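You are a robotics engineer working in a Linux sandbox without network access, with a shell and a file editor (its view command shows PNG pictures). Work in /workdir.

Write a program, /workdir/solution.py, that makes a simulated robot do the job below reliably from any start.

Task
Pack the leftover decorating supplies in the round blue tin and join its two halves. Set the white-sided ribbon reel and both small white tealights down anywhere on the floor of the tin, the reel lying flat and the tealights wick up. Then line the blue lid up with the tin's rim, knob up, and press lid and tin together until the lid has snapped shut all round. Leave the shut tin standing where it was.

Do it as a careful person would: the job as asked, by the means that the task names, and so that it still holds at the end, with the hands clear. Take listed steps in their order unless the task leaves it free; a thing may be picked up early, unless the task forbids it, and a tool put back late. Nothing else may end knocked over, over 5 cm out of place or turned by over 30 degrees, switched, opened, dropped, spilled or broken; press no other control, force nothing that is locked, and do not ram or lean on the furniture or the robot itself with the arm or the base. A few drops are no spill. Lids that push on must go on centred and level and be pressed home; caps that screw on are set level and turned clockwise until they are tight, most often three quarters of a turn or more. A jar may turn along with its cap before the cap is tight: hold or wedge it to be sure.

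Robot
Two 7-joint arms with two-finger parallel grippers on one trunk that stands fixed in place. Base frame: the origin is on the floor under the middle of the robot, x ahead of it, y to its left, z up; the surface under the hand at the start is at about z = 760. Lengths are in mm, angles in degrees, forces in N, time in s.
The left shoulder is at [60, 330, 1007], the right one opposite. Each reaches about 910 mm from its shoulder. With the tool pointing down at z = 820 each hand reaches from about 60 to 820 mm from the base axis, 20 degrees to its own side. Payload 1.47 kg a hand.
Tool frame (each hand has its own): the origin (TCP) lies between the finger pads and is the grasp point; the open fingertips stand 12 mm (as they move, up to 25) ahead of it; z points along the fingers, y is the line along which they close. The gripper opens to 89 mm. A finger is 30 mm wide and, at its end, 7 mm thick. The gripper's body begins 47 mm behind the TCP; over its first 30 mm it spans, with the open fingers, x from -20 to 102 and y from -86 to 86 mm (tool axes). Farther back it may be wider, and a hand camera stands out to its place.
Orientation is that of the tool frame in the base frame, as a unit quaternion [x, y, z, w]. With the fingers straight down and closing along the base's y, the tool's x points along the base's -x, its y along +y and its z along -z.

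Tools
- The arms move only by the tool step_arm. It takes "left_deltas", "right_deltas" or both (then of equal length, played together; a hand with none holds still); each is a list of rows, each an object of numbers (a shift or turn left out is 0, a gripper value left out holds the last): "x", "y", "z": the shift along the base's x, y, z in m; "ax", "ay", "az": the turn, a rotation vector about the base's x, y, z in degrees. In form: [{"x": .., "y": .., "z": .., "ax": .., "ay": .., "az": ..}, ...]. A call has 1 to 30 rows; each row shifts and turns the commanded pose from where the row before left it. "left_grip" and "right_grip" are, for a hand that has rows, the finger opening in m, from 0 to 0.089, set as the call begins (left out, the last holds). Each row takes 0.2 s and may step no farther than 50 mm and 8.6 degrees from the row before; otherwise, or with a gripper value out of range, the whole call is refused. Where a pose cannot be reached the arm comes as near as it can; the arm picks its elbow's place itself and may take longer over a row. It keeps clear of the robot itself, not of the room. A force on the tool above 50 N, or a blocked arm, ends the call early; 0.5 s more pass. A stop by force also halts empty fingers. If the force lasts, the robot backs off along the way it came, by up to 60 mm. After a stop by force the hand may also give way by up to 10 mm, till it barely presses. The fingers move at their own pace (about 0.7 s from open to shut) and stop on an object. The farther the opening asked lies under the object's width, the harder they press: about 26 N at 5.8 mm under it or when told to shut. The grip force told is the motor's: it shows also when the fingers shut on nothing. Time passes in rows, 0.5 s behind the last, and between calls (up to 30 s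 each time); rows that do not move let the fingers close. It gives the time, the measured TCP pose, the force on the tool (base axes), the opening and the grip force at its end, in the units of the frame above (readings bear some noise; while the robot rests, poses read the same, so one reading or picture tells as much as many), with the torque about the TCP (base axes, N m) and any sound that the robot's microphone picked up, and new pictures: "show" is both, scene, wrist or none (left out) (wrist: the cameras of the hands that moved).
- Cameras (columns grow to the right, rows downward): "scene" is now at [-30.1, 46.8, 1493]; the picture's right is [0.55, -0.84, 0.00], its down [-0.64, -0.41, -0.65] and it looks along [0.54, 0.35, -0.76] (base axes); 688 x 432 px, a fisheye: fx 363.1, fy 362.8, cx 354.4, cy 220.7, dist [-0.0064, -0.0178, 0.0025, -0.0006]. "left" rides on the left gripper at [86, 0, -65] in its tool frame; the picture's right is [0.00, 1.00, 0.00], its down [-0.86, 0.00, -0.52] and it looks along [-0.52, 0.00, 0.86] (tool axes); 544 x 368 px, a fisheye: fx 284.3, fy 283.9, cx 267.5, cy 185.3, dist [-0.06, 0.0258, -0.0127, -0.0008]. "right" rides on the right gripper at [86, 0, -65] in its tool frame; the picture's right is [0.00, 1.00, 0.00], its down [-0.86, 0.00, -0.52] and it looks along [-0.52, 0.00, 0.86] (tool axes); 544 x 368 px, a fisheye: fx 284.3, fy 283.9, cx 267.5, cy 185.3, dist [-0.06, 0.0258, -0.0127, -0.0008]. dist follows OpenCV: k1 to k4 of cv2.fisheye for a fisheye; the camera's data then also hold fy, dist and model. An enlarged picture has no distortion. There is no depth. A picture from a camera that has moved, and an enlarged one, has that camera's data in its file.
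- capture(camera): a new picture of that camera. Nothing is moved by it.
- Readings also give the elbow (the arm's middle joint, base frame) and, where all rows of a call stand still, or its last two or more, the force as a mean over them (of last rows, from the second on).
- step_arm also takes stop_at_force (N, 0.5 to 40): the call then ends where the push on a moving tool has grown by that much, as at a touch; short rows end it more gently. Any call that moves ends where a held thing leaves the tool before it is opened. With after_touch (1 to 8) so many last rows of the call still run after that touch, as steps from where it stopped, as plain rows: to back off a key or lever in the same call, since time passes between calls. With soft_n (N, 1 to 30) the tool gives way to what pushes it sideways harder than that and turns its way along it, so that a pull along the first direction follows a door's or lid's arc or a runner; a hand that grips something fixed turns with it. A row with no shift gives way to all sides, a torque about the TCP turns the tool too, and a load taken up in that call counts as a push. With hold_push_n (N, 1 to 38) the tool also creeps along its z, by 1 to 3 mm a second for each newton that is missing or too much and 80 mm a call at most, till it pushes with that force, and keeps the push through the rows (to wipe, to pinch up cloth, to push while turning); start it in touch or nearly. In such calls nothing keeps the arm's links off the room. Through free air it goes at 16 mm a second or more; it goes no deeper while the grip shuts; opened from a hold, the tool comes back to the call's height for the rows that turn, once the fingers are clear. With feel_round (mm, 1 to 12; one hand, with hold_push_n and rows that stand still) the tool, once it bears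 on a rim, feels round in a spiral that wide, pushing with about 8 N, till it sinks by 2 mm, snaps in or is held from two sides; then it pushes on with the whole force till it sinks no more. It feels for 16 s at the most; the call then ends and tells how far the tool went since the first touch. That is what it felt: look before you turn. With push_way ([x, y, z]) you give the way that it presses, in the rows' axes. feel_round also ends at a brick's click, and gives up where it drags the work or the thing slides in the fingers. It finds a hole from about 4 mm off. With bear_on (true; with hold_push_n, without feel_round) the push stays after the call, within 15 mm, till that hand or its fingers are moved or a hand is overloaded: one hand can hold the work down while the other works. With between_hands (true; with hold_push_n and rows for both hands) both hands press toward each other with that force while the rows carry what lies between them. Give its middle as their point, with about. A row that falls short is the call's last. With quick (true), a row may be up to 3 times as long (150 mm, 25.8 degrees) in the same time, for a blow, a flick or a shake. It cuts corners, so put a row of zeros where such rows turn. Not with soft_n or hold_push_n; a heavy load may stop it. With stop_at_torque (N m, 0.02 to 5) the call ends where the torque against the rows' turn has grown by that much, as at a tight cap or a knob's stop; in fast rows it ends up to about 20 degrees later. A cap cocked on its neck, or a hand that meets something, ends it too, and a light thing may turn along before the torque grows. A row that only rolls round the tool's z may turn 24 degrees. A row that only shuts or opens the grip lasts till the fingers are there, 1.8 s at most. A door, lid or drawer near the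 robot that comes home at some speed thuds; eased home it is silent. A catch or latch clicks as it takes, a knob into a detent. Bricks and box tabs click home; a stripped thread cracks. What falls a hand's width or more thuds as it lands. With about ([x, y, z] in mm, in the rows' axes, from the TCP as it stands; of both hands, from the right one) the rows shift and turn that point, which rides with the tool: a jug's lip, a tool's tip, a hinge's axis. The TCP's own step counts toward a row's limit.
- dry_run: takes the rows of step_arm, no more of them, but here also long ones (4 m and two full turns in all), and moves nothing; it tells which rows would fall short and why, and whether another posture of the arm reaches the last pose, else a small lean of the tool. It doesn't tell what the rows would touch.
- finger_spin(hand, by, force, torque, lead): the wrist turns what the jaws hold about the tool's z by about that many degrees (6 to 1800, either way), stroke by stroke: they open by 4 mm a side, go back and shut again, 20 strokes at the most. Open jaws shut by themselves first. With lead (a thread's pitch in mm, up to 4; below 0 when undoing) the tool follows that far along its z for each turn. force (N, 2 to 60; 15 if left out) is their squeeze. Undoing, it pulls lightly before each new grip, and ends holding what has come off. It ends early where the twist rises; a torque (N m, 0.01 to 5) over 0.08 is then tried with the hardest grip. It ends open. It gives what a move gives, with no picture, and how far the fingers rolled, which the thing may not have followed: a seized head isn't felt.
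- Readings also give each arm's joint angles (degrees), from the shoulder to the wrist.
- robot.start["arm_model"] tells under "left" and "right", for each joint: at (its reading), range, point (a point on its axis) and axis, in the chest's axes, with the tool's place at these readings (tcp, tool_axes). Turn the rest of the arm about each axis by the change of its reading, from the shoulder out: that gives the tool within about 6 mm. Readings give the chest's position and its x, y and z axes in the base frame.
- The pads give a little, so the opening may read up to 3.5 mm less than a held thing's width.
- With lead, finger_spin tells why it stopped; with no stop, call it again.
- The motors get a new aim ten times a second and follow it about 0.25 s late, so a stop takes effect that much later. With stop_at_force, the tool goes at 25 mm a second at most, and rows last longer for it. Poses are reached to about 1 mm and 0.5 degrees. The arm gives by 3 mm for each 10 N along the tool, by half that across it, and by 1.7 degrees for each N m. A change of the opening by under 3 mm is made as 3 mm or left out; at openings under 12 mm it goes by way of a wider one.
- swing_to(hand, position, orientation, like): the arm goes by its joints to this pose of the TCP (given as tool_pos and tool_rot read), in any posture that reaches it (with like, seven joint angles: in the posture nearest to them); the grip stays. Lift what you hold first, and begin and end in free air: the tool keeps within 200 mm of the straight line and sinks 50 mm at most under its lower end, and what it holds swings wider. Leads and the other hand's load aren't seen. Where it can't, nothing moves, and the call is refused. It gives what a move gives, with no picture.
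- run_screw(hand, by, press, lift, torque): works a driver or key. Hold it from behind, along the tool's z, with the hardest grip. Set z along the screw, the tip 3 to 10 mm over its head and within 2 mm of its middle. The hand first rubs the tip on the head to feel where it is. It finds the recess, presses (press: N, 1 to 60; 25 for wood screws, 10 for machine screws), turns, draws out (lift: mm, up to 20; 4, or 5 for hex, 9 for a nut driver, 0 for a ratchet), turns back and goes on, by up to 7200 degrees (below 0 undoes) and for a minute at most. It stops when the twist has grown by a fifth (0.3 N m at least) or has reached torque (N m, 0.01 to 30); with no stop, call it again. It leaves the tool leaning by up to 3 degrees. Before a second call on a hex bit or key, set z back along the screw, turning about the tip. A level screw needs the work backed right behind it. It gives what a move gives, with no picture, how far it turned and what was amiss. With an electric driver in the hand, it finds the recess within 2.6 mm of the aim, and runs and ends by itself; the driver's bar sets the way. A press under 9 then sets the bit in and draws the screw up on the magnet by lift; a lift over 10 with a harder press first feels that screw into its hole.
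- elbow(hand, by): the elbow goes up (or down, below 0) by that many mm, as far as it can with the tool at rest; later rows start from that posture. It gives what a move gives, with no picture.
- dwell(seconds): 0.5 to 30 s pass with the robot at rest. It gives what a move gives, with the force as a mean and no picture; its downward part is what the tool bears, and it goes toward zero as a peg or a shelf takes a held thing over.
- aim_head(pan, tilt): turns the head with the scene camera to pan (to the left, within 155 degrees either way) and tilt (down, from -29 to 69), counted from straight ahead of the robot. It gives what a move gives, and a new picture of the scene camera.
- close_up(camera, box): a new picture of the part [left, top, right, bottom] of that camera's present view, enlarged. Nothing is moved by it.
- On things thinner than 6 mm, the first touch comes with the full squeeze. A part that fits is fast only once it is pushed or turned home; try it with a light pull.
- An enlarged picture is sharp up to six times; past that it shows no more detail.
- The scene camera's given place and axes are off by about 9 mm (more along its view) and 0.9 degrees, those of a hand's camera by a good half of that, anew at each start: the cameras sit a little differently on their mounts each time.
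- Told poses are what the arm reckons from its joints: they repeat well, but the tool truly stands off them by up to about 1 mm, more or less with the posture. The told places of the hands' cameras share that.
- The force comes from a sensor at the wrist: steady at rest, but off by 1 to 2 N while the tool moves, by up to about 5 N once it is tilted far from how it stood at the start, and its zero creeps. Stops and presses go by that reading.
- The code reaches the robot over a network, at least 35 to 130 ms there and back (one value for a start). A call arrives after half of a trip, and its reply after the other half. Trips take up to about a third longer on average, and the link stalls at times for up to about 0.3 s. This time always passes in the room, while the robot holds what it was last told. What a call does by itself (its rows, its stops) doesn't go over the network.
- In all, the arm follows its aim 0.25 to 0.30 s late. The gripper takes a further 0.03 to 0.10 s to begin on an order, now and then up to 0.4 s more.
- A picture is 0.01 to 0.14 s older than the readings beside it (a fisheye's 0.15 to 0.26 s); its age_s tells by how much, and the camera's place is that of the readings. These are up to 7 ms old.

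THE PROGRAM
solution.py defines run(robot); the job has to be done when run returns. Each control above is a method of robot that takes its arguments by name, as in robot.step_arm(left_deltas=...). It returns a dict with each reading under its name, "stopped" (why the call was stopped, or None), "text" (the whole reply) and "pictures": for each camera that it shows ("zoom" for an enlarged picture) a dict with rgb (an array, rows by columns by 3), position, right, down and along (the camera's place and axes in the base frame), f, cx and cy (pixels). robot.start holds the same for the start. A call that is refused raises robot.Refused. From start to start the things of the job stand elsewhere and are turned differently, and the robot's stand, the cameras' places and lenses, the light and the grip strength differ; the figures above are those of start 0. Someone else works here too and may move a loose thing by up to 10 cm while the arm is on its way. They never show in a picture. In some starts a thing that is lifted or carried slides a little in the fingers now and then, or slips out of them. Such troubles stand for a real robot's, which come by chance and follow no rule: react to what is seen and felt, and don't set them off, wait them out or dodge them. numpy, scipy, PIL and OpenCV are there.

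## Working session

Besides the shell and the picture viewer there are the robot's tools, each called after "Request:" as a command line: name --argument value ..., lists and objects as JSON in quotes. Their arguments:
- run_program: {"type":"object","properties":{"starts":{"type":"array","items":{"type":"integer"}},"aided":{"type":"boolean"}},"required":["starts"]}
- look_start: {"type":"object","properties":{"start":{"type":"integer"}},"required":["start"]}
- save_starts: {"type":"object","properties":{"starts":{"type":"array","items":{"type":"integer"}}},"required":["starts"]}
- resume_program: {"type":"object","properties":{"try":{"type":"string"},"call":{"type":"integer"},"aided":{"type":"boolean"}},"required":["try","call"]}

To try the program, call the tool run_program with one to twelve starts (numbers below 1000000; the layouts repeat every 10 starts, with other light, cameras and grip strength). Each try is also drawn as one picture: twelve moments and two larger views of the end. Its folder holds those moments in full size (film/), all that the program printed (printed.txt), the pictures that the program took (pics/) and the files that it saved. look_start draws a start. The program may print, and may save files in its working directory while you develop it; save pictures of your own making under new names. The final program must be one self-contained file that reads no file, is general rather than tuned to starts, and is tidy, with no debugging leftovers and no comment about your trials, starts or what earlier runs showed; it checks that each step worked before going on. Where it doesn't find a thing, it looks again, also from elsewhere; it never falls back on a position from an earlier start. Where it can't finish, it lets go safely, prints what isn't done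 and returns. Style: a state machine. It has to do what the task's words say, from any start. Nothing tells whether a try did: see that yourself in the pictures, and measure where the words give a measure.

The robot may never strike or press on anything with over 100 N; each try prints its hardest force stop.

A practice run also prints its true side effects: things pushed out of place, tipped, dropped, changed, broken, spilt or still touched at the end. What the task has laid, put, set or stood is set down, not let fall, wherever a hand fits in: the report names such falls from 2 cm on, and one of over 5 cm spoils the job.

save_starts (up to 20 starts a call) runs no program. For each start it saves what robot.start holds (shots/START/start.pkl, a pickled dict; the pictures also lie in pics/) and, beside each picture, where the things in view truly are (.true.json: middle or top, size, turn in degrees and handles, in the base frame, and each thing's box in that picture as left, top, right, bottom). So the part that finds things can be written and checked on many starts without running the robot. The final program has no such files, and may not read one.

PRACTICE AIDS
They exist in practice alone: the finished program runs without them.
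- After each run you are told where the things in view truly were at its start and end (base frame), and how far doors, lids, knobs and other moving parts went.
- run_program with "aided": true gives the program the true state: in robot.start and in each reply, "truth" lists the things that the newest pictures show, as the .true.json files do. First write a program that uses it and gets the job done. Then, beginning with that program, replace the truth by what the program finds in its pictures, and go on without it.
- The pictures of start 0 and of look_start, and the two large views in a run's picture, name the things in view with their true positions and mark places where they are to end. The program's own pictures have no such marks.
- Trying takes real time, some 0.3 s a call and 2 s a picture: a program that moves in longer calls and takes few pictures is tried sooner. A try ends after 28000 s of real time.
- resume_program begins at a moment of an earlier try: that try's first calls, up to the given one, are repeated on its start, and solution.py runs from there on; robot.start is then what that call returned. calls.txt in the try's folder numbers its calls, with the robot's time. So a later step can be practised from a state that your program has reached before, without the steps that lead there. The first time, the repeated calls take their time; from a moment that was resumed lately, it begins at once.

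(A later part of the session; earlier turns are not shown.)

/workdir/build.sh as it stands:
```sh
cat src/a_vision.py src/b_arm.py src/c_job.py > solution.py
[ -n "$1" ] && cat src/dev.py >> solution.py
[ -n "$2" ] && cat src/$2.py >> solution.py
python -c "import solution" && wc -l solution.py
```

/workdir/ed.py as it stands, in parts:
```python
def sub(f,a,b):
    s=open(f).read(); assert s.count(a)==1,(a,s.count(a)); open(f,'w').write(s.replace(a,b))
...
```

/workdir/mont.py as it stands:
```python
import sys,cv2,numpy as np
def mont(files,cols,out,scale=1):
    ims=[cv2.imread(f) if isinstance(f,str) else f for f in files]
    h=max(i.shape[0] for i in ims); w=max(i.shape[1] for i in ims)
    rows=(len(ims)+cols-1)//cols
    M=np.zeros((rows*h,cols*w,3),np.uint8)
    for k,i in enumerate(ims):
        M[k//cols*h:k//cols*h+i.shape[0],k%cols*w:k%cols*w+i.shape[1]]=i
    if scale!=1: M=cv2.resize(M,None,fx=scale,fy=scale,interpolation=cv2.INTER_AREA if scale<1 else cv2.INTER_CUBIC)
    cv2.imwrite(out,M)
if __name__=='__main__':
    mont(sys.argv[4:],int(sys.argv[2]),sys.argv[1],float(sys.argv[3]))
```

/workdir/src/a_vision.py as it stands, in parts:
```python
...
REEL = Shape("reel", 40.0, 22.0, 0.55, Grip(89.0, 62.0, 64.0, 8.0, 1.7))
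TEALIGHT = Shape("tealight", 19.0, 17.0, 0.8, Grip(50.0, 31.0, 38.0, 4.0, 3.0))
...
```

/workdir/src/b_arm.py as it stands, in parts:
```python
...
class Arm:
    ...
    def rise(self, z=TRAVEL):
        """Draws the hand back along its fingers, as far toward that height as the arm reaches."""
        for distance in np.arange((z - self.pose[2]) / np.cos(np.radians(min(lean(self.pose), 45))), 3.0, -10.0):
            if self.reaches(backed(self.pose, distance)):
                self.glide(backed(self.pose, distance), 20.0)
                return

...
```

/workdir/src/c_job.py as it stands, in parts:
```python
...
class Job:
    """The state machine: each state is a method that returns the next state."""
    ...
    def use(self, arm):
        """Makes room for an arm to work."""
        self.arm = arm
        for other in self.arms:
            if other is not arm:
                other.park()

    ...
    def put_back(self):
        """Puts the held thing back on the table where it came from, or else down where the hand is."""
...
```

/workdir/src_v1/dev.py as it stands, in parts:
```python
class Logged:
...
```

```bash
cd /workdir && cat src/c_job.py; cat src/dev.py; cat src/drop.py
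```

```text
# ---------------------------------------------------------------- planning

WORK_AREA = np.array([520.0, 0.0]), 620.0
LOOKOUTS = ((430.0, 230.0), (520.0, 40.0), (590.0, 330.0), (400.0, 500.0), (280.0, 170.0))
HANDOVER = np.array([420.0, 0.0, 960.0])
ENTRY = 110.0  # how far back from a grasp the hand lines up
TURNS = np.arange(EASY_TURN, 201.0, 6.0)

Grasp = namedtuple("Grasp", "pose pitch")


def tin_points(tin, contents):
    """Obstacle points for the tin and what it holds."""
    wall = [circle(tin.centre - depth * UP, TIN.radius, 6.0) for depth in (0.0, 20.0, 40.0)]
    faces = [circle(seen.centre, seen.shape.radius * share, 6.0) for seen in contents for share in (0.3, 0.65, 1.0)]
    return np.concatenate(wall + faces)


def points_beside(points, thing, tin):
    """The points that belong neither to the thing nor to the tin."""
    local = tilt_to(thing.axis).inv().apply(points - thing.centre)
    beyond, above = np.hypot(local[:, 0], local[:, 1]) - thing.shape.radius, local[:, 2]
    own = (beyond < np.where(above < 6, 13, 4)) & (above > -thing.shape.height - 13)
    return points[~own & (apart(points, tin.centre) > TIN.radius + 8)]


def freest(arm, shape, grasps, obstacles, blocked=()):
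    """The grasp within reach that keeps the hand farthest from the things round it."""
    def merit(grasp):
        pose = grasp.pose
        gap = min(clearance(pose, shape.grip.opening, obstacles), 15.0)
        tried = sum(apart(pose, other) < 20 and abs((pose[3] - other[3] + 90) % 180 - 90) < 20 for other in blocked)
        return gap - 0.015 * abs(pose[3] - arm.yaw(pose)) - 0.4 * max(lean(pose), abs(grasp.pitch)) - 15 * tried

    grasps = [grasp for grasp in grasps
              if lean(grasp.pose) < 36 and arm.reaches(grasp.pose) and arm.reaches(backed(grasp.pose, ENTRY))]
    if not grasps:
        raise Trouble(f"the place of the {shape.name} is out of reach")
    return max(grasps, key=merit)


def plan_grasp(arm, thing, obstacles, blocked):
    shape, foot = thing.shape, thing.foot
    pitches = [pitch for pitch in (0, -8, 8, -15, 15, -30, 30, -45, 45, -60, 60)
               if abs(pitch) <= (0 if shape is LID else 15 + slant(thing.axis))]
    grasps = [Grasp(grip_pose(shape, foot, arm.yaw(foot, turn), pitch, thing.axis), pitch)
              for turn in TURNS for pitch in pitches]
    return freest(arm, shape, grasps, obstacles, blocked)


def plan_return(arm, shape, pitch, place, obstacles):
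    """The pose for putting a thing on the table, as flat as a hand that holds it at that pitch can."""
    tilt = np.clip(pitch, -30, 30) - pitch
    foot = at_height(place, TABLE + shape.radius * abs(np.sin(np.radians(tilt))))
    grasps = [Grasp(grip_pose(shape, foot, yaw, pitch, leaning(tilt, yaw)), pitch) for yaw in arm.yaw(foot, TURNS)]
    return freest(arm, shape, grasps, obstacles).pose


def plan_spot(arm, shape, pitch, tin, contents):
    """The foot and the yaw for setting a thing down in the tin, leaving room for what is still to come."""
    obstacles = tin_points(tin, contents)
    turns = TURNS[::2]
    distances = (27.0,) if shape is REEL and not contents else np.arange(0, TIN.radius - shape.radius - 4, 6.0)
    feet = np.concatenate([circle(at_height(tin.centre, TIN_FLOOR), distance, 10.0) for distance in distances])
    room = TIN.radius - 1 - shape.radius - apart(feet, tin.centre)
    for other in contents:
        room = np.minimum(room, apart(feet, other.centre) - shape.radius - other.shape.radius)
    feet, room = feet[room > 1], room[room > 1]
    if not len(feet):
        raise Trouble(f"there is no room for the {shape.name} in the tin")
    holds = [grip_pose(shape, np.zeros(3), yaw, pitch) for yaw in arm.yaw(tin.centre, turns)]
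    gaps = np.array([[clearance(shifted(hold, *foot), shape.grip.opening, obstacles) for hold in holds]
                     for foot in feet])
    merits = np.minimum(gaps, room[:, None]) - 0.01 * turns
    merit = merits.max(axis=1)
    if shape is TEALIGHT and not any(other.shape is TEALIGHT for other in contents):
        between = (apart(feet[:, None], feet) - 2 * shape.radius) / 2
        merit = np.minimum(merit, np.minimum(merit, between).max(axis=1)) + 0.01 * merit
    best = np.argmax(merit)
    return feet[best], holds[np.argmax(merits[best])][3]


def carry_height(shape, start, end, obstacles):
    """The height of a carried thing's underside that clears the tin's rim and whatever is on the way."""
    way = np.linspace(start[:2], end[:2], 40)
    near = cKDTree(way).query(obstacles[:, :2])[0] < shape.radius + 20
    return obstacles[near, 2].max(initial=TIN_RIM) + 13


# ---------------------------------------------------------------- the job

class Job:
    """The state machine: each state is a method that returns the next state."""

    MOST_STEPS = 150
    MOST_TROUBLES = 16

    def __init__(self, robot):
        self.robot = robot
        self.arms = [Arm(robot, "left"), Arm(robot, "right")]
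        self.tin_place = None  # the latest guess
        self.tin = None  # the latest sighting
        self.contents = []  # what lies in the tin as it should
        self.wanted = None  # the shape that is next
        self.guess = None  # where to look for it
        self.leads = []  # further places to look, after it has got away
        self.thing = None  # the sighting of it
        self.in_the_open = False
        self.upside_down = False
        self.obstacles = None
        self.grasp = None
        self.hang = 0.0  # how far the held thing reaches below the TCP
        self.home = None  # its place on the table, with the obstacles there
        self.misses = []
        self.blocked = []
        self.shut = False

    def run(self):
        state, troubles = self.find_tin, 0
        for _ in range(self.MOST_STEPS):
            try:
                state = state()
            except (Trouble, self.robot.Refused) as trouble:
                print(f"{state.__name__}: {trouble}")
                if isinstance(trouble, Astray):
                    self.leads = [trouble.place, self.tin.centre, trouble.place]
                state, troubles = self.recover, troubles + 1
            if state is None or troubles > self.MOST_TROUBLES:
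                break
        self.finish()

    # States

    def find_tin(self):
        self.tin_place = self.search_for(TIN)
        for arm in reversed(self.arms):
            if arm.mount is None:
                self.use(arm)
                self.calibrate()
        return self.inspect

    def inspect(self):
        self.look_in_tin()
        return self.search

    def search(self):
        """Picks the next thing (the reel, the tealights, the lid) and finds where it lies."""
        self.wanted, self.home = self.to_do()[0], None
        self.guess = self.search_for(self.wanted)
        self.use(self.nearer_arm(self.guess))
        if self.wanted is LID:
            self.tin = self.sight_tin()
        return self.survey

    def survey(self):
        """Finds a thing that lies in the open from above and maps what stands round it."""
        arm, shape = self.arm, self.wanted
        arm.move(self.survey_pose(-10.0, 0.0), opening=89.0)
        found = self.outside_tin(find([arm.look()], shape, self.guess, 130.0, support=0.65))
        if not found:
            return self.retrieve
        self.guess = min((seen.centre for seen in found), key=lambda at: apart(at, self.guess))
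        views = self.look_round()
        found = find(views[-1:], shape, self.guess, 4.0, support=0.5)
        if not found:
            print(f"the {shape.name} is no longer to be seen at {self.guess[:2].round()}")
            return self.retrieve
        self.size_up(found[0], views)
        self.in_the_open, self.home = True, (found[0].foot, self.obstacles)
        return self.pick

    def retrieve(self):
        """Looks from all sides for a thing that has got away, however it lies."""
        arm, shape = self.arm, self.wanted
        views = self.look_round()
        for turn in (105.0, 150.0, 195.0):
            arm.move(arm.over(self.survey_pose(0.0, 0.0), TRAVEL + 15, turn))
            views.append(arm.look())
        found = []
        for foot in (TABLE + 2, TIN_FLOOR + REEL.height) if shape is TEALIGHT else ():
            found += self.unpacked(find(views, shape, self.guess, 130.0, foot, pale_ground=True))
        found = found or self.unpacked(find_fallen(views, shape, self.guess, 110.0))
        if not found:
            self.misses.append((shape, self.guess))
            raise Trouble(f"no {shape.name} is to be seen near {self.guess[:2].round()}")
        thing = min(found, key=lambda seen: apart(seen.centre, self.guess)) if shape is TEALIGHT else found[0]
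        if apart(thing.centre, self.guess) > 45:
            self.guess = thing.centre
            return self.retrieve
        print(f"the {shape.name} lies at {thing.foot.round()}, tilted by {slant(thing.axis):.0f} degrees")
        self.size_up(thing, views[:4])
        self.in_the_open, self.home = False, self.home or (thing.foot, self.obstacles)
        return self.pick

    def pick(self):
        arm, shape, thing = self.arm, self.wanted, self.thing
        pose, pitch = plan_grasp(arm, thing, self.obstacles, self.blocked)
        arm.move(backed(pose, ENTRY), opening=shape.grip.opening)
        touched = arm.feel(backed(pose, 38.0), 5.0)
        if self.in_the_open and not touched:
            found = find([arm.look()], shape, thing.centre, 6.0, support=0.5)
            if not found:
                print(f"the {shape.name} is no longer to be seen at {thing.foot[:2].round()}")
                arm.rise()
                return self.retrieve
            pose = shifted(pose, *(found[0].centre - thing.centre)[:2])
            arm.move(backed(pose, 38.0), within=1.0)
        if touched or (arm.feel(pose) and np.linalg.norm((arm.pose - pose)[:3]) > 3.0):
            self.blocked.append(pose)
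            raise Trouble(f"the hand touched something on its way to the {shape.name}")
        arm.grasp(shape)
        self.grasp, self.leads = Grasp(arm.pose, pitch), []
        self.hang = arm.pose[2] - thing.foot[2] + shape.radius * np.hypot(*thing.axis[:2])
        print(f"took the {shape.name} at {thing.foot[:2].round()}")
        if self.upside_down:
            return self.turn_over
        if not thing.lies_at(TABLE) or apart(thing.centre, self.tin.centre) < TIN.radius:
            return self.recover
        return self.line_up if shape is LID else self.set_down

    def turn_over(self):
        """Hands a tealight that lay wick down to the other hand, which takes it by its wick's end."""
        giver, taker = sorted(self.arms, key=lambda arm: arm is not self.arm)
        toward = np.array([0.0, giver.sign, 0.0])
        half = TEALIGHT.height / 2 * toward
        offer = grip_pose(TEALIGHT, HANDOVER - half, 90.0 * giver.sign, self.grasp.pitch, toward)
        take = grip_pose(TEALIGHT, HANDOVER + half, 0.0, 0.0, -toward)
        giver.rise()
        giver.move(offer, 20.0, within=1.0)
        taker.move(backed(take, ENTRY), opening=TEALIGHT.grip.opening)
        taker.move(backed(take, 30.0), 10.0, within=1.0)
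        if taker.feel(take) and np.linalg.norm((taker.pose - take)[:3]) > 3.0:
            taker.move(backed(take, ENTRY))
            raise Trouble("the hands touched each other")
        taker.grasp(TEALIGHT)
        giver.release()
        giver.move(backed(offer, ENTRY), 10.0)
        self.use(taker)
        self.grasp = Grasp(take, 0.0)
        print("turned the tealight over")
        return self.set_down

    def set_down(self):
        arm, shape, pitch = self.arm, self.wanted, self.grasp.pitch
        foot, yaw = plan_spot(arm, shape, pitch, self.tin, self.contents)
        pose = grip_pose(shape, foot, yaw, pitch)
        self.carry_over(pose, TIN_FLOOR)
        if not find([arm.look()], TIN, self.tin.centre, 4.0, support=0.3):
            raise Trouble("the tin is not where it was")
        if not arm.lower(pose):
            raise Trouble(f"the {shape.name} did not come to rest on the tin's floor")
        arm.release()
        arm.rise(880.0)
        self.look_in_tin()
        if not any(seen.shape is shape and apart(seen.centre, foot) < 20 for seen in self.contents):
            raise Astray(f"the {shape.name} does not lie in the tin as it should", foot)
        print(f"set the {shape.name} down at {foot[:2].round()}")
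        return self.search

    def line_up(self):
        """Brings the lid over the tin and lowers it till it rests on the rim all round."""
        arm = self.arm
        seat = arm.over(self.tin.centre, self.grasp.pose[2] + LID_SEAT - TABLE)
        self.carry_over(seat, LID_SEAT)
        for _ in range(3):
            arm.move(shifted(seat, z=24.0), 10.0)
            view = arm.look()
            found = find([view], LID, arm.pose, 12.0, LID_SEAT + arm.pose[2] - seat[2], support=0.45)
            if not found:
                raise Trouble("the lid has shifted in the fingers")
            seat[:2] = (self.tin.centre - found[0].centre + arm.pose[:3])[:2]
            arm.move(shifted(seat, z=17.0), 4.0, within=0.6)
            if arm.feel(shifted(seat, z=-6.0), 1.0) and arm.pose[2] < seat[2] + 2.5:
                return self.press
            print(f"the lid stopped {arm.pose[2] - seat[2]:.1f} mm over its seat")
        raise Trouble("the lid does not go onto the rim")

    def press(self):
        """Presses the lid home by its knob; the fingers open before they rise, so as not to pull on it."""
        arm = self.arm
        arm.sounds.clear()
        for force in (22.0, 36.0):
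            if arm.sounds[-1:] != ["snap"]:
                arm.play([{}] * 15, hold_push_n=force, soft_n=2.0)
        if arm.sounds[-1:] != ["snap"]:
            raise Trouble("the lid did not snap")
        arm.play([{}] * 10, hold_push_n=3.0, soft_n=2.0)
        arm.release()
        arm.rise(880.0)
        return self.check

    def check(self):
        arm = self.arm
        arm.move(arm.over(self.tin.centre, 880.0), opening=89.0)
        if arm.sounds[-1:] != ["snap"] or not find([arm.look()], LID, self.tin.centre, 8.0, LID_SEAT - 1):
            raise Astray("the lid is not shut", self.tin.centre)
        self.shut = True
        return None

    def recover(self):
        self.let_go()
        if self.leads:
            self.guess = self.leads.pop()
            return self.retrieve
        return self.inspect if self.tin_place is not None and all(
            arm.mount is not None for arm in self.arms) else self.find_tin

    # Looking

    def to_do(self):
        packed = [seen.shape for seen in self.contents]
        return [REEL] * (1 - packed.count(REEL)) + [TEALIGHT] * (2 - packed.count(TEALIGHT)) + [LID]

    def outside_tin(self, sightings):
        return [seen for seen in sightings if seen.shape is TIN or apart(seen.centre, self.tin.centre) > TIN.radius]

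    def unpacked(self, sightings):
        return [seen for seen in sightings if not any(
            seen.shape is other.shape and np.linalg.norm(seen.centre - other.centre) < 15 for other in self.contents)]

    def lookouts(self):
        """Views of the table from one place after another."""
        for arm in self.arms:
            arm.park()
        for pan in (0.0, 25.0, -25.0):
            yield View(self.robot.aim_head(pan=pan, tilt=52.0)["pictures"]["scene"])
        for x, y in LOOKOUTS:
            for arm in self.arms:
                self.use(arm)
                arm.move(arm.over((x, y * arm.sign), 1020.0), opening=89.0)
                yield arm.look()

    def search_for(self, shape):
        for view in self.lookouts():
            for seen in self.outside_tin(find([view], shape, *WORK_AREA)):
                missed = sum(kind is shape and apart(place, seen.centre) < 40 for kind, place in self.misses)
                if missed < 2 and apart(self.nearer_arm(seen.centre).shoulder, seen.centre) < 830:
                    return seen.centre
        raise Trouble(f"no {shape.name} was found")

    def survey_pose(self, ahead, aside):
        arm = self.arm
        bearing = arm.bearing(self.guess)
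        distance = min(apart(arm.shoulder, self.guess), 650.0) + ahead
        return arm.over(arm.shoulder[:2] + distance * heading(bearing) + aside * heading(bearing + 90), TRAVEL)

    def look_round(self):
        views = []
        for ahead, aside in ((-60.0, 0.0), (-20.0, 45.0), (20.0, 0.0), (-20.0, -45.0)):
            self.arm.move(self.survey_pose(ahead, aside), opening=89.0)
            views.append(self.arm.look())
        return views

    def size_up(self, thing, views):
        """Notes the thing that is to be picked up, which way up it lies and what stands round it."""
        self.thing = thing
        self.upside_down = (thing.shape is TEALIGHT and slant(thing.axis) < 12
                            and not self.arm.sees_wick(thing, thing.view))
        self.obstacles = np.concatenate([points_beside(raised_points(views, thing.centre), thing, self.tin),
                                         tin_points(self.tin, self.contents)])

    def sight_tin(self, z=875.0, turn=EASY_TURN, aside=0.0):
        """Looks at the tin from above and notes its place."""
        arm = self.arm
        arm.move(arm.over(self.tin_place[:2] + [0.0, aside], z, turn), opening=89.0)
        found = find([arm.look()], TIN, self.tin_place, 130.0)
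        if not found:
            self.tin_place = None
            raise Trouble("the tin is not to be seen")
        self.tin_place = found[0].centre
        return found[0]

    def calibrate(self):
        """Finds how the hand's camera really sits, from the tin's rim seen at several heights and turns."""
        sightings = [self.sight_tin(*stand) for stand in
                     ((1000.0, 20.0, 60.0), (900.0, 190.0), (930.0, 105.0, -40.0), (875.0, 20.0))]
        mount, misfit = fit_mount(sightings)
        if misfit > 0.8:
            raise Trouble(f"the {self.arm.side} camera's views of the tin do not agree")
        self.arm.mount = mount

    def look_in_tin(self):
        sightings = [self.sight_tin(turn=turn) for turn in (120.0, 70.0, EASY_TURN)]
        views = [seen.view for seen in sightings]
        self.tin, self.contents = sightings[-1], []
        for shape, most in ((REEL, 1), (TEALIGHT, 2)):
            free = TIN.radius - shape.radius + 2
            found = find(views, shape, self.tin.centre, free, TIN_FLOOR, pale_ground=True)
            found = [seen for seen in found if apart(seen.centre, self.tin.centre) < free and all(
                apart(seen.centre, other.centre) > shape.radius + other.shape.radius - 4 for other in self.contents)]
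            self.contents += [seen for seen in found if shape is REEL or self.arm.sees_wick(seen, views[-1])][:most]

    # Moving

    def nearer_arm(self, point):
        return min(self.arms, key=lambda arm: apart(arm.shoulder, point))

    def use(self, arm):
        """Makes room for an arm to work."""
        self.arm = arm
        for other in self.arms:
            if other is not arm:
                other.park()

    def carry_over(self, pose, ground):
        """Lifts the held thing and carries it to over a pose in which it stands at the height `ground`."""
        arm = self.arm
        height = carry_height(arm.held, arm.pose, pose, np.concatenate([self.obstacles, self.home[1]]))
        arm.rise(height + self.hang)
        arm.move(shifted(pose, z=height - ground), 20.0, within=1.2)

    def put_back(self):
        """Puts the held thing back on the table where it came from, or else down where the hand is."""
        arm, shape = self.arm, self.arm.held
        try:
            pose = plan_return(arm, shape, self.grasp.pitch, *self.home)
            self.carry_over(pose, TABLE)
        except Trouble:
            if not arm.held:
                raise
            pose = shifted(arm.pose, z=TABLE + self.hang - arm.pose[2])
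        arm.lower(pose)
        arm.release()

    def let_go(self):
        """Sets down what the hand still holds and draws the hand clear."""
        arm = self.arm
        self.use(arm)
        if arm.held:
            self.put_back()
        elif self.wanted and arm.width < self.wanted.grip.opening - 3:
            arm.set_fingers(self.wanted.grip.opening)
        arm.rise()

    def finish(self):
        for step in (self.let_go, self.arms[0].park, self.arms[1].park):
            try:
                step()
            except (Trouble, self.robot.Refused) as trouble:
                print(f"{step.__name__}: {trouble}")
        if self.shut:
            print("Done: the reel and both tealights are in the tin, and its lid has snapped shut.")
        else:
            print("Not done. Still to be put in place: " + ", ".join(shape.name for shape in self.to_do()) + ".")


def run(robot):
    Job(robot).run()


class Logged:
    def __init__(s, r):
        s.r = r; s.start = r.start; s.Refused = r.Refused; s.n = 0; s.f = open('log.txt', 'w')
    def __getattr__(s, name):
        def f(**k):
            import sys
            s.n += 1
            if s.n > 600: raise SystemExit('too many calls')
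            fr = sys._getframe(1); st = []
            while fr and len(st) < 7:
                st.append(fr.f_code.co_name); fr = fr.f_back
            st = [x for x in st if x not in ('play', 'glide', 'run', '<module>', '<listcomp>')][:3]
            L = getattr(s.r, name)(**k)
            h = 'left' if 'left_deltas' in k or k.get('hand') == 'left' else 'right' if 'right_deltas' in k or k.get('hand') == 'right' else None
            o = f"{s.n} {L.get('time')} {'<'.join(st)}"
            if h: o += f" {h[0]} {L[h+'_tool_pos']} F{L[h+'_ft_force']} w{L[h+'_grip_width']} g{L[h+'_grip_force']}"
            if L.get('heard'): o += f" HEARD {L['heard']}"
            if L.get('stopped'): o += ' STOP ' + L['stopped'].split('): ')[-1][:30]
            if L.get('pictures') and 'truth' in L:
                o += ' || ' + ' '.join(f"{t['name'][-4:]}{[int(c) for c in t['centre']]}{'T%d' % t['tilt'] if t.get('tilt') else ''}" for t in L['truth'] if t['name'] in ('ribbon reel', 'craft tin', 'lid', 'tealight') and 'centre' in t)
            s.f.write(o + '\n'); s.f.flush()
            return L
        return f


def run(robot):
    Job(Logged(robot)).run()


class Dropper(Job):
    """Practice harness: lets each thing go near the rim and takes pictures of the result."""
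    def run(self):
        import pickle
        rng = np.random.default_rng(int(self.robot.start['pictures']['scene']['rgb'].sum()))
        self.find_tin(); self.look_in_tin()
        data = []
        truth = self.robot.aim_head(pan=0.0, tilt=52.0)['truth']
        todo = [(s, np.array(t['centre'], float)) for s, n in ((REEL, 'ribbon reel'), (TEALIGHT, 'tealight'), (LID, 'lid')) for t in truth if t['name'] == n and 'centre' in t]
        for shape, guess in todo:
            try:
                self.wanted = shape
                self.use(self.nearer_arm(guess)); arm = self.arm
                if arm.mount is None:
                    self.calibrate()
                self.target = at_height(guess, TABLE)
                st = self.survey
                for _ in range(6):
                    st = st()
                    if arm.held: break
                arm.rise(self.taken_at[2] + 63)
                way = (self.tin_place - self.target)[:2]; way /= np.linalg.norm(way)
                d = {REEL: rng.uniform(50, 120), TEALIGHT: rng.uniform(35, 105), LID: rng.uniform(0, 165)}[shape]
                at = self.tin_place[:2] - way * (d + 5)
                pose = arm.pose.copy(); pose[:2] = at; pose[3] = arm.yaw(at)
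                arm.move(pose, 20.0)
                arm.held = None
                arm.play([dict(x=float(way[0] * .012), y=float(way[1] * .012))] * 2 + [{}] * 4, 89.0)
                arm.rise(); self.robot.dwell(seconds=2)
                L = arm.play([{}], show='wrist')
                T = [t for t in L['truth'] if t['name'] in ('ribbon reel', 'tealight', 'lid', 'craft tin') and 'centre' in t]
                name = {REEL: 'ribbon reel'}.get(shape, shape.name)
                me = min((t for t in T if t['name'] == name), key=lambda t: apart(t['centre'], at), default=None)
                print(shape.name, 'd', round(d), me and (me['centre'], 'r', round(apart(me['centre'], self.tin_place)), 'tilt', me.get('tilt')))
                P = []
                for ahead, aside in ((-60.0, 0.0), (-20.0, 45.0), (20.0, 0.0), (-20.0, -45.0)):
                    arm.move(self.survey_pose(at, ahead, aside)); P.append(arm.play([{}], show='wrist')['pictures'][arm.side])
                for turn in (20.0, 105.0, 190.0):
                    arm.move(arm.over(at, 910.0, turn)); L = arm.play([{}], show='wrist'); P.append(L['pictures'][arm.side])
                data.append(dict(shape=shape.name, at=at, mount=arm.mount, pics=[dict(p) for p in P], truth=L['truth'], me=me, tin=self.tin_place))
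                pickle.dump(data, open('drops.pkl', 'wb'))
            except (Trouble, self.robot.Refused) as e:
                print('trouble', e); self.let_go()


def run(robot):
    Dropper(Logged(robot)).run()
```

```bash
cd /workdir && cat > src/flip.py <<'EOF'


class Flipper(Job):
    """Practice harness: turns the first tealight wick down and puts it back, then goes on as usual."""
    flipped = False

    def to_do(self):
        todo = Job.to_do(self)
        return todo[1:] if todo[0] is REEL else todo

    def pick(self):
        if not self.flipped and self.wanted is TEALIGHT:
            self.upside_down = True
        return Job.pick(self)

    def set_down(self):
        if not self.flipped:
            self.flipped = True
            self.use(self.arm)
            self.put_back()
            self.arm.rise()
            return self.search
        Job.set_down(self)
        return None


def run(robot):
    Flipper(Logged(robot)).run()
EOF
sh build.sh dev flip; cat ed.py; ls runs | tail -5; cat rp.py
```

```text
1104 solution.py
def sub(f,a,b):
    s=open(f).read(); assert s.count(a)==1,(a,s.count(a)); open(f,'w').write(s.replace(a,b))
V,A,J='src/a_vision.py','src/b_arm.py','src/c_job.py'
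017_start25
017_start26
017_start27
018_start13
018_start5
import sys,glob,json,os,numpy as np,cv2
from solution import *
from mont import mont
def pic(path):
    p=json.load(open(path[:-4]+'.json')); p['rgb']=cv2.imread(path)[...,::-1].copy(); return p
def pics(run): return sorted(glob.glob(f'runs/{run}/pics/*.png'))
def mount(run,side):
    F=[f for f in pics(run) if side in f and '000_' not in f]
    for i in range(len(F)-3):
        P=[pic(f) for f in F[i:i+4]]
        if all(abs(p['position'][2]-65-z)<5 for p,z in zip(P,(1000,900,930,875))):
            c=np.array(P[3]['position'])+86*np.array([*P[3]['along'][:2],0])/np.hypot(*P[3]['along'][:2])
            S=[find([View(p)],TIN,c,40)[0] for p in P]
            return fit_mount(S)[0]
def draw(s,im,scale=1,z=None):
    v=s.view
    for p in v.project(v.on_plane(s.rays,s.centre[2])): cv2.circle(im,tuple(((p+.5)*scale*16-8).astype(int)),14,(0,0,255),-1,cv2.LINE_AA,4)
def sheet(run,sel=None,cols=6,scale=.5,out='v/a.png'):
    ims=[]
    for f in pics(run):
        n=int(os.path.basename(f)[:3])
        if sel is None or n in sel:
            im=cv2.resize(cv2.imread(f),(544,368)); cv2.putText(im,os.path.basename(f)[:5],(5,30),0,1,(0,255,0),2); ims.append(im)
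    mont(ims,cols,out,scale)
if __name__=='__main__':
    a=sys.argv
    sel=eval(a[2]) if len(a)>2 else None
    sheet(a[1],sel,int(a[3]) if len(a)>3 else 6,float(a[4]) if len(a)>4 else .5)
```

Request:
run_program --starts '[0]' --aided true

```text
start 0: the program ran to its end; ended at 217 s after 111 calls; force stops 0; side effects: tealight tipped; picture: runs/019_start0/film.png
truly, at the start (base frame, mm): ribbon reel middle [361.0, 430.0, 771.0], turned 94.0 degrees; craft tin top [495.0, 60.0, 764.0], turned -82.0 degrees; tealight middle [534.0, 462.0, 768.0], turned -170.0 degrees; tealight middle [598.0, -88.0, 768.0], turned -87.0 degrees; craft tin middle [495.0, 60.0, 785.0], turned -82.0 degrees; lid middle [460.0, -140.0, 777.0], turned -90.0 degrees; table tripod middle [664.0, -116.0, 827.0], turned 8.0 degrees; tripod leg middle [621.0, -59.0, 786.0], turned to -0.0 degrees (shut 0.0, open 62.0); tripod leg middle [637.0, -182.0, 786.0], turned to -0.0 degrees (shut 0.0, open 62.0); tripod leg middle [736.0, -106.0, 786.0], turned to -0.0 degrees (shut 0.0, open 62.0)
truly, at the end (base frame, mm): ribbon reel middle [361.0, 430.0, 771.0], turned 94.0 degrees; craft tin top [495.0, 60.0, 764.0], turned -82.0 degrees; tealight middle [525.0, 60.0, 772.0], turned 155.0 degrees; tealight middle [586.0, -85.0, 768.0], turned 54.0 degrees; craft tin middle [495.0, 60.0, 785.0], turned -82.0 degrees; lid middle [460.0, -140.0, 777.0], turned -90.0 degrees; polishing cloth middle [678.0, 483.0, 761.0], its own corners [[571.0, 580.0, 761.0], [579.0, 383.0, 761.0], [778.0, 390.0, 761.0], [770.0, 587.0, 761.0]], 100% lying open; tripod leg middle [637.0, -182.0, 786.0], turned to -0.0 degrees (shut 0.0, open 62.0); border sticker pack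 middle [681.0, -559.0, 765.0], turned -126.0 degrees
truly, parts that move: tripod leg turns from 0 (shut) to 62 (open) degrees: -0 at the start, -0 to -0 on the way, -0 at the end; tripod leg turns from 0 (shut) to 62 (open) degrees: -0 at the start, -0 to -0 on the way, -0 at the end; tripod leg turns from 0 (shut) to 62 (open) degrees: -0 at the start, -0 to -0 on the way, -0 at the end; tripod leg turns from 0 (shut) to 62 (open) degrees: -0 at the start, -0 to -0 on the way, -0 at the end
took the tealight at [598. -90.]
turned the tealight over
took the tealight at [534. 461.]
set the tealight down at [525.  60.]
Not done. Still to be put in place: tealight, lid.
```

View /workdir/runs/019_start0/film.png

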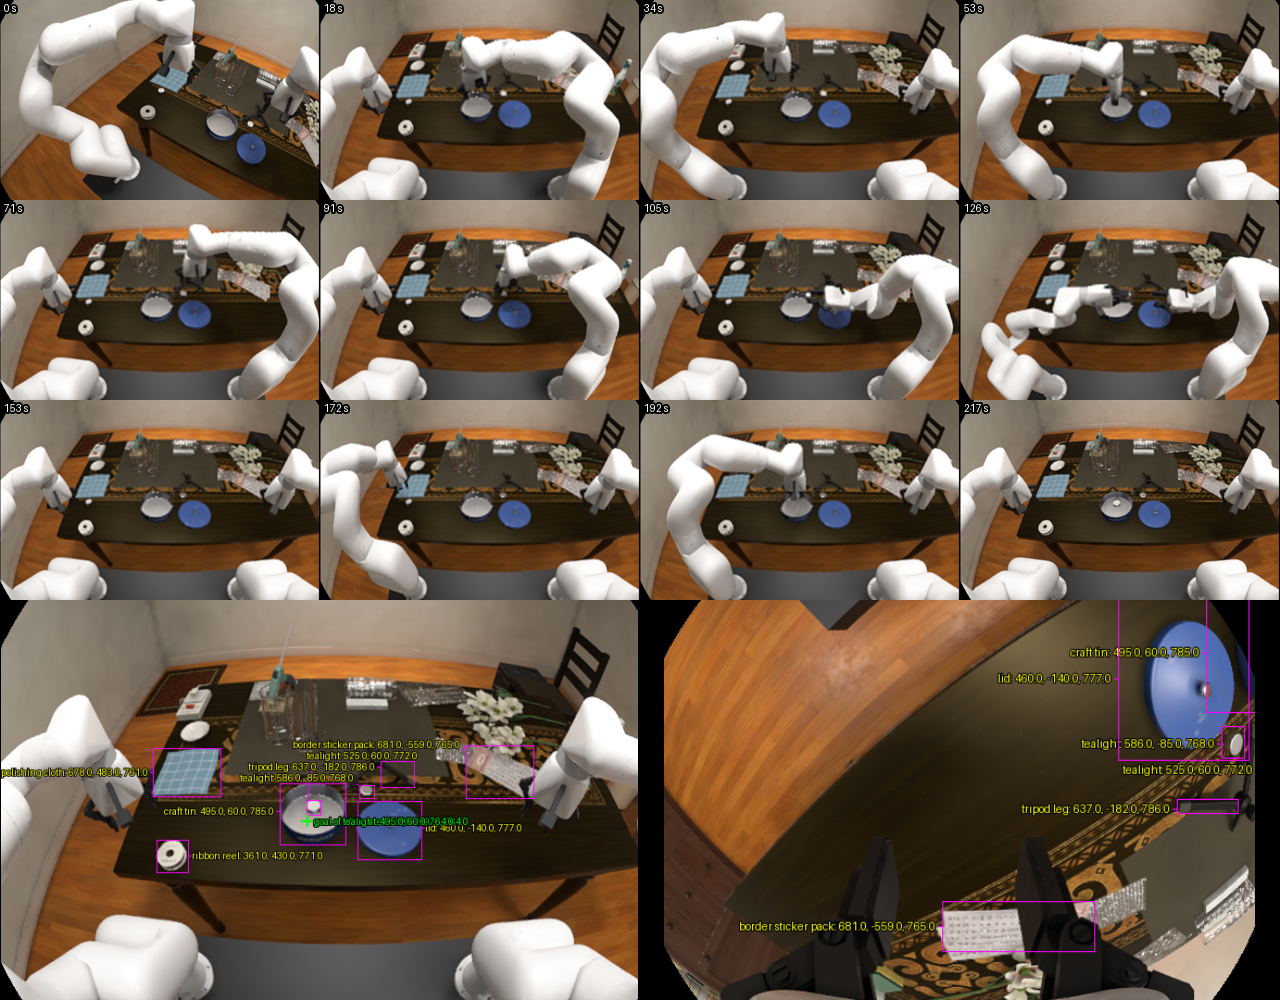

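```bash
cd /workdir && sed -n 36,80p runs/019_start0/log.txt | cut -c1-170
```

```text
36 73.8 look<look_round<survey r [560.6, -56.5, 929.9] F[0.0, 0.0, -0.1] w88.7 g0.0 || reel[361, 430, 771] ight[534, 462, 768] ight[598, -88, 768]  tin[495, 60, 785] lid[
37 74.8 move<look_round<survey r [616.1, -81.6, 929.7] F[0.0, 0.3, 0.0] w88.7 g0.0
38 75.7 look<look_round<survey r [616.1, -81.6, 929.8] F[0.1, 0.1, -0.1] w88.7 g0.0 || reel[361, 430, 771] ight[534, 462, 768] ight[598, -88, 768]  tin[495, 60, 785] lid[
39 76.8 move<look_round<survey r [597.9, -139.2, 930.2] F[-0.5, -0.1, -0.1] w88.7 g0.1
40 77.6 look<look_round<survey r [597.9, -139.4, 930.2] F[-0.2, 0.0, -0.1] w88.7 g0.0 || reel[361, 430, 771] ight[534, 462, 768] ight[598, -88, 768]  tin[495, 60, 785] li
41 78.5 move<sees_wick<size_up r [597.9, -139.3, 930.2] F[-0.3, 0.0, 0.0] w88.7 g0.0
42 None sees_wick<size_up<survey || reel[361, 430, 771] ight[534, 462, 768] ight[598, -88, 768]  tin[495, 60, 785] lid[460, -140, 777]
43 86.1 move<pick<pick r [579.9, -97.6, 897.2] F[0.0, 0.0, -0.1] w49.9 g0.0
44 89.8 feel<pick<pick r [591.0, -92.5, 826.7] F[0.0, 0.1, 0.0] w49.9 g0.0
45 90.6 look<pick<pick r [590.4, -92.8, 826.2] F[-0.2, 0.0, 0.1] w49.9 g0.1 || reel[361, 430, 771] ight[534, 462, 768] ight[598, -88, 768]  tin[495, 60, 785] lid[460, -14
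46 91.5 move<pick<pick r [591.2, -92.8, 827.3] F[-0.1, -0.1, 0.1] w49.9 g0.0
47 96.2 feel<pick<pick r [598.1, -90.9, 788.7] F[0.0, -0.2, 0.1] w49.9 g0.1
48 98.0 set_fingers<grasp<pick r [598.1, -90.8, 788.8] F[0.0, -0.2, 0.2] w37.7 g24.5
49 99.1 grasp<pick<pick r [598.1, -90.8, 788.8] F[0.0, -0.2, 0.1] w37.7 g25.2
50 101.3 rise<turn_over r [581.1, -99.9, 930.6] F[0.2, 0.1, 0.0] w37.7 g25.7
51 105.4 move<turn_over r [420.0, -20.6, 955.8] F[-0.1, -0.2, 0.0] w37.7 g26.1
52 106.2 move<turn_over r [419.6, -20.9, 957.1] F[-0.2, -0.2, 0.2] w37.7 g25.0
53 109.9 move<turn_over l [419.8, 128.6, 959.2] F[0.2, -1.2, 0.8] w49.9 g0.1
54 112.2 move<turn_over l [420.1, 48.8, 960.1] F[0.1, -1.0, 1.1] w49.9 g0.0
55 116.0 feel<turn_over l [420.0, 18.1, 960.3] F[0.4, -1.2, 0.6] w49.9 g0.1
56 118.7 set_fingers<grasp<turn_over l [419.8, 18.6, 960.0] F[2.0, 0.1, 0.5] w37.7 g25.6
57 119.8 grasp<turn_over<_run_code l [419.4, 18.8, 960.2] F[2.0, 0.5, 0.5] w37.7 g25.2
58 122.3 set_fingers<release<turn_over r [418.9, -21.1, 959.4] F[0.0, -0.2, 0.1] w49.6 g0.0
59 123.2 release<turn_over<_run_code r [418.9, -21.1, 959.4] F[-0.1, -0.1, 0.2] w49.6 g0.1
60 126.0 move<turn_over r [420.9, -129.7, 939.1] F[0.0, 0.0, -0.1] w49.6 g0.0
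61 126.9 move<turn_over r [419.6, -128.7, 942.1] F[0.2, -0.1, 0.3] w49.6 g0.1
62 129.6 park<use<turn_over r [329.7, -420.3, 1000.2] F[0.0, -0.1, -0.3] w49.6 g0.0
63 133.2 move<carry_over<put_back l [586.2, -82.4, 857.4] F[0.0, 0.0, -0.3] w37.7 g25.5
64 134.9 move<carry_over<put_back l [585.1, -83.2, 856.8] F[0.2, -0.2, 0.1] w37.7 g24.8
65 135.8 move<carry_over<put_back l [585.1, -83.2, 857.0] F[0.5, -0.1, 0.1] w37.7 g24.9
66 136.7 move<carry_over<put_back l [585.1, -83.2, 857.0] F[0.3, 0.1, 0.2] w37.7 g25.3
67 137.5 move<carry_over<put_back l [585.1, -83.2, 857.0] F[0.2, -0.2, 0.1] w37.7 g25.7
68 141.2 feel<lower<put_back l [585.6, -83.1, 798.1] F[0.2, 0.1, -0.4] w37.7 g25.3
69 143.6 feel<lower<put_back l [586.2, -83.1, 789.7] F[0.3, -0.2, 0.5] w37.7 g25.5 STOP the force on the tool changed 
70 145.3 set_fingers<release<put_back l [586.2, -83.1, 789.7] F[0.2, 0.3, 0.3] w49.6 g0.0
71 146.2 release<put_back<set_down l [586.2, -83.1, 789.7] F[0.2, 0.1, 0.0] w49.6 g0.0
72 148.4 rise<set_down l [579.0, -69.4, 929.9] F[0.1, 0.3, 0.1] w49.6 g0.1
73 152.7 park<lookouts<search_for l [329.7, 420.3, 999.8] F[0.3, -0.1, 0.4] w49.6 g0.1
74 153.8 lookouts<search_for<search || reel[361, 430, 771] ight[534, 462, 768] ight[586, -85, 768]T180  tin[495, 60, 785] lid[460, -140, 777]
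75 157.7 move<survey l [537.1, 440.7, 930.6] F[0.1, 0.1, -0.2] w88.4 g0.0
76 159.4 look<survey<_run_code l [537.1, 440.6, 929.6] F[0.4, 0.3, -0.3] w88.4 g0.1 || reel[361, 430, 771] ight[534, 462, 768] ight[586, -85, 768]T180  tin[495, 60, 785] 
77 160.7 move<look_round<survey l [475.8, 444.6, 929.9] F[0.2, 0.0, 0.2] w88.4 g0.1
78 161.5 look<look_round<survey l [476.1, 444.5, 929.9] F[0.2, 0.2, 0.1] w88.4 g0.0 || reel[361, 430, 771] ight[534, 462, 768] ight[586, -85, 768]T180  tin[495, 60, 785] 
79 162.6 move<look_round<survey l [502.1, 499.8, 930.5] F[0.1, 0.1, 0.0] w88.4 g0.1
80 163.4 look<look_round<survey l [501.9, 499.4, 930.7] F[0.1, 0.4, 0.1] w88.4 g0.1 || reel[361, 430, 771] ight[534, 462, 768] ight[586, -85, 768]T180  tin[495, 60, 785] 
```

```bash
cd /workdir && python - <<'EOF'
from ed import *
sub('src/flip.py',"""        Job.set_down(self)
        return None
""","""        Job.set_down(self)
        return None if self.upside_down or len(self.contents) == 2 else self.search
""")
EOF
sh build.sh dev flip
```

```text
1104 solution.py
```

Request:
run_program --starts '[1,2,4,7]' --aided true

```text
start 1: the program ran to its end; ended at 267 s after 145 calls; force stops 0; side effects: none; picture: runs/020_start1/film.png
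truly, at the start (base frame, mm): ribbon reel middle [332.0, 281.0, 771.0], turned -90.0 degrees; craft tin top [456.0, 97.0, 764.0], turned 1.0 degrees; tealight middle [516.0, 331.0, 768.0], turned -102.0 degrees; tealight middle [585.0, -82.0, 768.0], turned 106.0 degrees; craft tin middle [456.0, 97.0, 785.0], turned 1.0 degrees; lid middle [460.0, -140.0, 777.0], turned -90.0 degrees; table tripod middle [664.0, -116.0, 827.0], turned 8.0 degrees; tripod leg middle [621.0, -59.0, 786.0], turned to -0.0 degrees (shut 0.0, open 62.0); tripod leg middle [637.0, -182.0, 786.0], turned to -0.0 degrees (shut 0.0, open 62.0); tripod leg middle [736.0, -106.0, 786.0], turned to -0.0 degrees (shut 0.0, open 62.0); polishing cloth middle [678.0, 483.0, 761.0], its own corners [[571.0, 580.0, 761.0], [579.0, 382.0, 761.0], [778.0, 390.0, 761.0], [770.0, 587.0, 761.0]], 100% lying open; tall vase middle [794.0, 97.0, 873.0], turned -90.0 degrees
truly, at the end (base frame, mm): ribbon reel middle [332.0, 281.0, 771.0], turned -90.0 degrees; craft tin top [456.0, 97.0, 764.0], turned 1.0 degrees; tealight middle [427.0, 109.0, 772.0], turned -30.0 degrees; tealight middle [482.0, 113.0, 772.0], turned 105.0 degrees; craft tin middle [456.0, 97.0, 785.0], turned 1.0 degrees; lid middle [460.0, -140.0, 777.0], turned -90.0 degrees; polishing cloth middle [678.0, 483.0, 761.0], its own corners [[571.0, 580.0, 761.0], [579.0, 382.0, 761.0], [778.0, 390.0, 761.0], [770.0, 587.0, 761.0]], 100% lying open; tripod leg middle [637.0, -182.0, 786.0], turned to -0.0 degrees (shut 0.0, open 62.0); border sticker pack middle [681.0, -559.0, 765.0], turned -126.0 degrees
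truly, parts that move: tripod leg turns from 0 (shut) to 62 (open) degrees: -0 at the start, -0 to -0 on the way, -0 at the end; tripod leg turns from 0 (shut) to 62 (open) degrees: -0 at the start, -0 to -0 on the way, -0 at the end; tripod leg turns from 0 (shut) to 62 (open) degrees: -0 at the start, -0 to -0 on the way, -0 at the end; tripod leg turns from 0 (shut) to 62 (open) degrees: -0 at the start, -0 to -0 on the way, -0 at the end
took the tealight at [515. 331.]
turned the tealight over
took the tealight at [ 324. -336.]
set the tealight down at [427. 108.]
took the tealight at [585. -82.]
set the tealight down at [482. 113.]
Not done. Still to be put in place: lid.

start 2: the program ran to its end; ended at 323 s after 186 calls; force stops 0; side effects: tealight tipped; picture: runs/020_start2/film.png
truly, at the start (base frame, mm): ribbon reel middle [539.0, 423.0, 771.0], turned -90.0 degrees; craft tin top [494.0, 95.0, 764.0], turned -111.0 degrees; tealight middle [456.0, 243.0, 768.0], turned 81.0 degrees; tealight middle [649.0, -117.0, 768.0], turned -101.0 degrees; craft tin middle [494.0, 95.0, 785.0], turned -111.0 degrees; lid middle [510.0, -140.0, 777.0], turned -90.0 degrees; tripod leg middle [671.0, -59.0, 786.0], turned to -0.0 degrees (shut 0.0, open 62.0); table tripod middle [714.0, -116.0, 827.0], turned 8.0 degrees; tripod leg middle [687.0, -182.0, 786.0], turned to -0.0 degrees (shut 0.0, open 62.0)
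truly, at the end (base frame, mm): ribbon reel middle [539.0, 423.0, 771.0], turned -90.0 degrees; craft tin top [485.0, 108.0, 764.0], turned -123.0 degrees; tealight middle [467.0, 92.0, 772.0], turned 54.0 degrees; tealight middle [510.0, 128.0, 772.0], turned 12.0 degrees; craft tin middle [485.0, 108.0, 785.0], turned -123.0 degrees; lid middle [510.0, -140.0, 777.0], turned -90.0 degrees
truly, parts that move: tripod leg turns from 0 (shut) to 62 (open) degrees: -0 at the start, -0 to -0 on the way, -0 at the end; tripod leg turns from 0 (shut) to 62 (open) degrees: -0 at the start, -0 to -0 on the way, -0 at the end; tripod leg turns from 0 (shut) to 62 (open) degrees: -0 at the start, -0 to -0 on the way, -0 at the end; tripod leg turns from 0 (shut) to 62 (open) degrees: -0 at the start, -0 to -0 on the way, -0 at the end
took the tealight at [ 647. -118.]
turned the tealight over
took the tealight at [539. 310.]
set_down: the tin is not where it was
took the tealight at [539. 310.]
set the tealight down at [507. 128.]
took the tealight at [454. 243.]
set the tealight down at [466.  93.]
Not done. Still to be put in place: lid.

start 4: the program crashed; ended at 1203 s after 600 calls; force stops 0; side effects: tealight tipped; picture: runs/020_start4/film.png
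truly, at the start (base frame, mm): ribbon reel middle [441.0, 322.0, 771.0], turned 176.0 degrees; craft tin top [563.0, 24.0, 764.0], turned 63.0 degrees; tealight middle [600.0, 249.0, 768.0], turned 177.0 degrees; tealight middle [728.0, 36.0, 768.0], turned -86.0 degrees; craft tin middle [563.0, 24.0, 785.0], turned 63.0 degrees; lid middle [560.0, -190.0, 777.0], turned -90.0 degrees; tripod leg middle [737.0, -232.0, 786.0], turned to -0.0 degrees (shut 0.0, open 62.0); table tripod middle [764.0, -166.0, 827.0], turned 8.0 degrees; tripod leg middle [721.0, -109.0, 786.0], turned to -0.0 degrees (shut 0.0, open 62.0); tripod leg middle [836.0, -156.0, 786.0], turned to -0.0 degrees (shut 0.0, open 62.0)
truly, at the end (base frame, mm): ribbon reel middle [441.0, 322.0, 771.0], turned 176.0 degrees; craft tin top [563.0, 24.0, 764.0], turned 63.0 degrees; tealight middle [593.0, 24.0, 772.0], turned 167.0 degrees; tealight middle [420.0, -165.0, 779.0], turned 1.0 degrees; craft tin middle [563.0, 24.0, 785.0], turned 63.0 degrees; lid middle [560.0, -190.0, 777.0], turned -90.0 degrees
truly, parts that move: tripod leg turns from 0 (shut) to 62 (open) degrees: -0 at the start, -0 to -0 on the way, -0 at the end; tripod leg turns from 0 (shut) to 62 (open) degrees: -0 at the start, -0 to -0 on the way, -0 at the end; tripod leg turns from 0 (shut) to 62 (open) degrees: -0 at the start, -0 to -0 on the way, -0 at the end; tripod leg turns from 0 (shut) to 62 (open) degrees: -0 at the start, -0 to -0 on the way, -0 at the end
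took the tealight at [727.  36.]
turned the tealight over
took the tealight at [600. 249.]
set the tealight down at [593.  24.]
search: no tealight was found
search: no tealight was found
search: no tealight was found
search: no tealight was found
search: no tealight was found
search: no tealight was found
search: no tealight was found
search: no tealight was found
search: no tealight was found
search: no tealight was found
search: no tealight was found
too many calls

start 7: the program crashed; ended at 1199 s after 600 calls; force stops 0; side effects: tealight on the floor; pink magnolia bush was pushed out of place; tealight was dropped, not set down; picture: runs/020_start7/film.png
truly, at the start (base frame, mm): ribbon reel middle [485.0, 347.0, 771.0], turned -173.0 degrees; craft tin top [508.0, 22.0, 764.0], turned 2.0 degrees; tealight middle [599.0, 220.0, 768.0], turned -88.0 degrees; tealight middle [670.0, -50.0, 768.0], turned -90.0 degrees; craft tin middle [508.0, 22.0, 785.0], turned 2.0 degrees; lid middle [510.0, -190.0, 777.0], turned -90.0 degrees; tripod leg middle [671.0, -109.0, 786.0], turned to -0.0 degrees (shut 0.0, open 62.0); table tripod middle [714.0, -166.0, 827.0], turned 8.0 degrees; tripod leg middle [687.0, -232.0, 786.0], turned to -0.0 degrees (shut 0.0, open 62.0)
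truly, at the end (base frame, mm): ribbon reel middle [485.0, 347.0, 771.0], turned -173.0 degrees; craft tin top [508.0, 22.0, 764.0], turned 2.0 degrees; tealight middle [484.0, 37.0, 772.0], turned 15.0 degrees; craft tin middle [508.0, 22.0, 785.0], turned 2.0 degrees; lid middle [510.0, -190.0, 777.0], turned -90.0 degrees
truly, parts that move: tripod leg turns from 0 (shut) to 62 (open) degrees: -0 at the start, -0 to -0 on the way, -0 at the end; tripod leg turns from 0 (shut) to 62 (open) degrees: -0 at the start, -0 to -0 on the way, -0 at the end; tripod leg turns from 0 (shut) to 62 (open) degrees: -0 at the start, -0 to -0 on the way, -0 at the end; tripod leg turns from 0 (shut) to 62 (open) degrees: -0 at the start, -0 to -0 on the way, -0 at the end; glass cleaner trigger turns from 0 (shut) to 20 (open) degrees: -0 at the start, -0 to -0 on the way, -0 at the end
took the tealight at [598. 220.]
turned the tealight over
took the tealight at [670. -49.]
set the tealight down at [482.  38.]
the tealight lies at [ 772. -537.  767.], tilted by 75 degrees
pick: the right arm does not reach [ 773. -448.  874.]
the tealight lies at [ 800. -526.  767.], tilted by 86 degrees
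pick: the hand touched something on its way to the tealight
search: no tealight was found
search: no tealight was found
search: no tealight was found
search: no tealight was found
search: no tealight was found
search: no tealight was found
retrieve: no tealight is to be seen near [ 828. -402.]
too many calls
```

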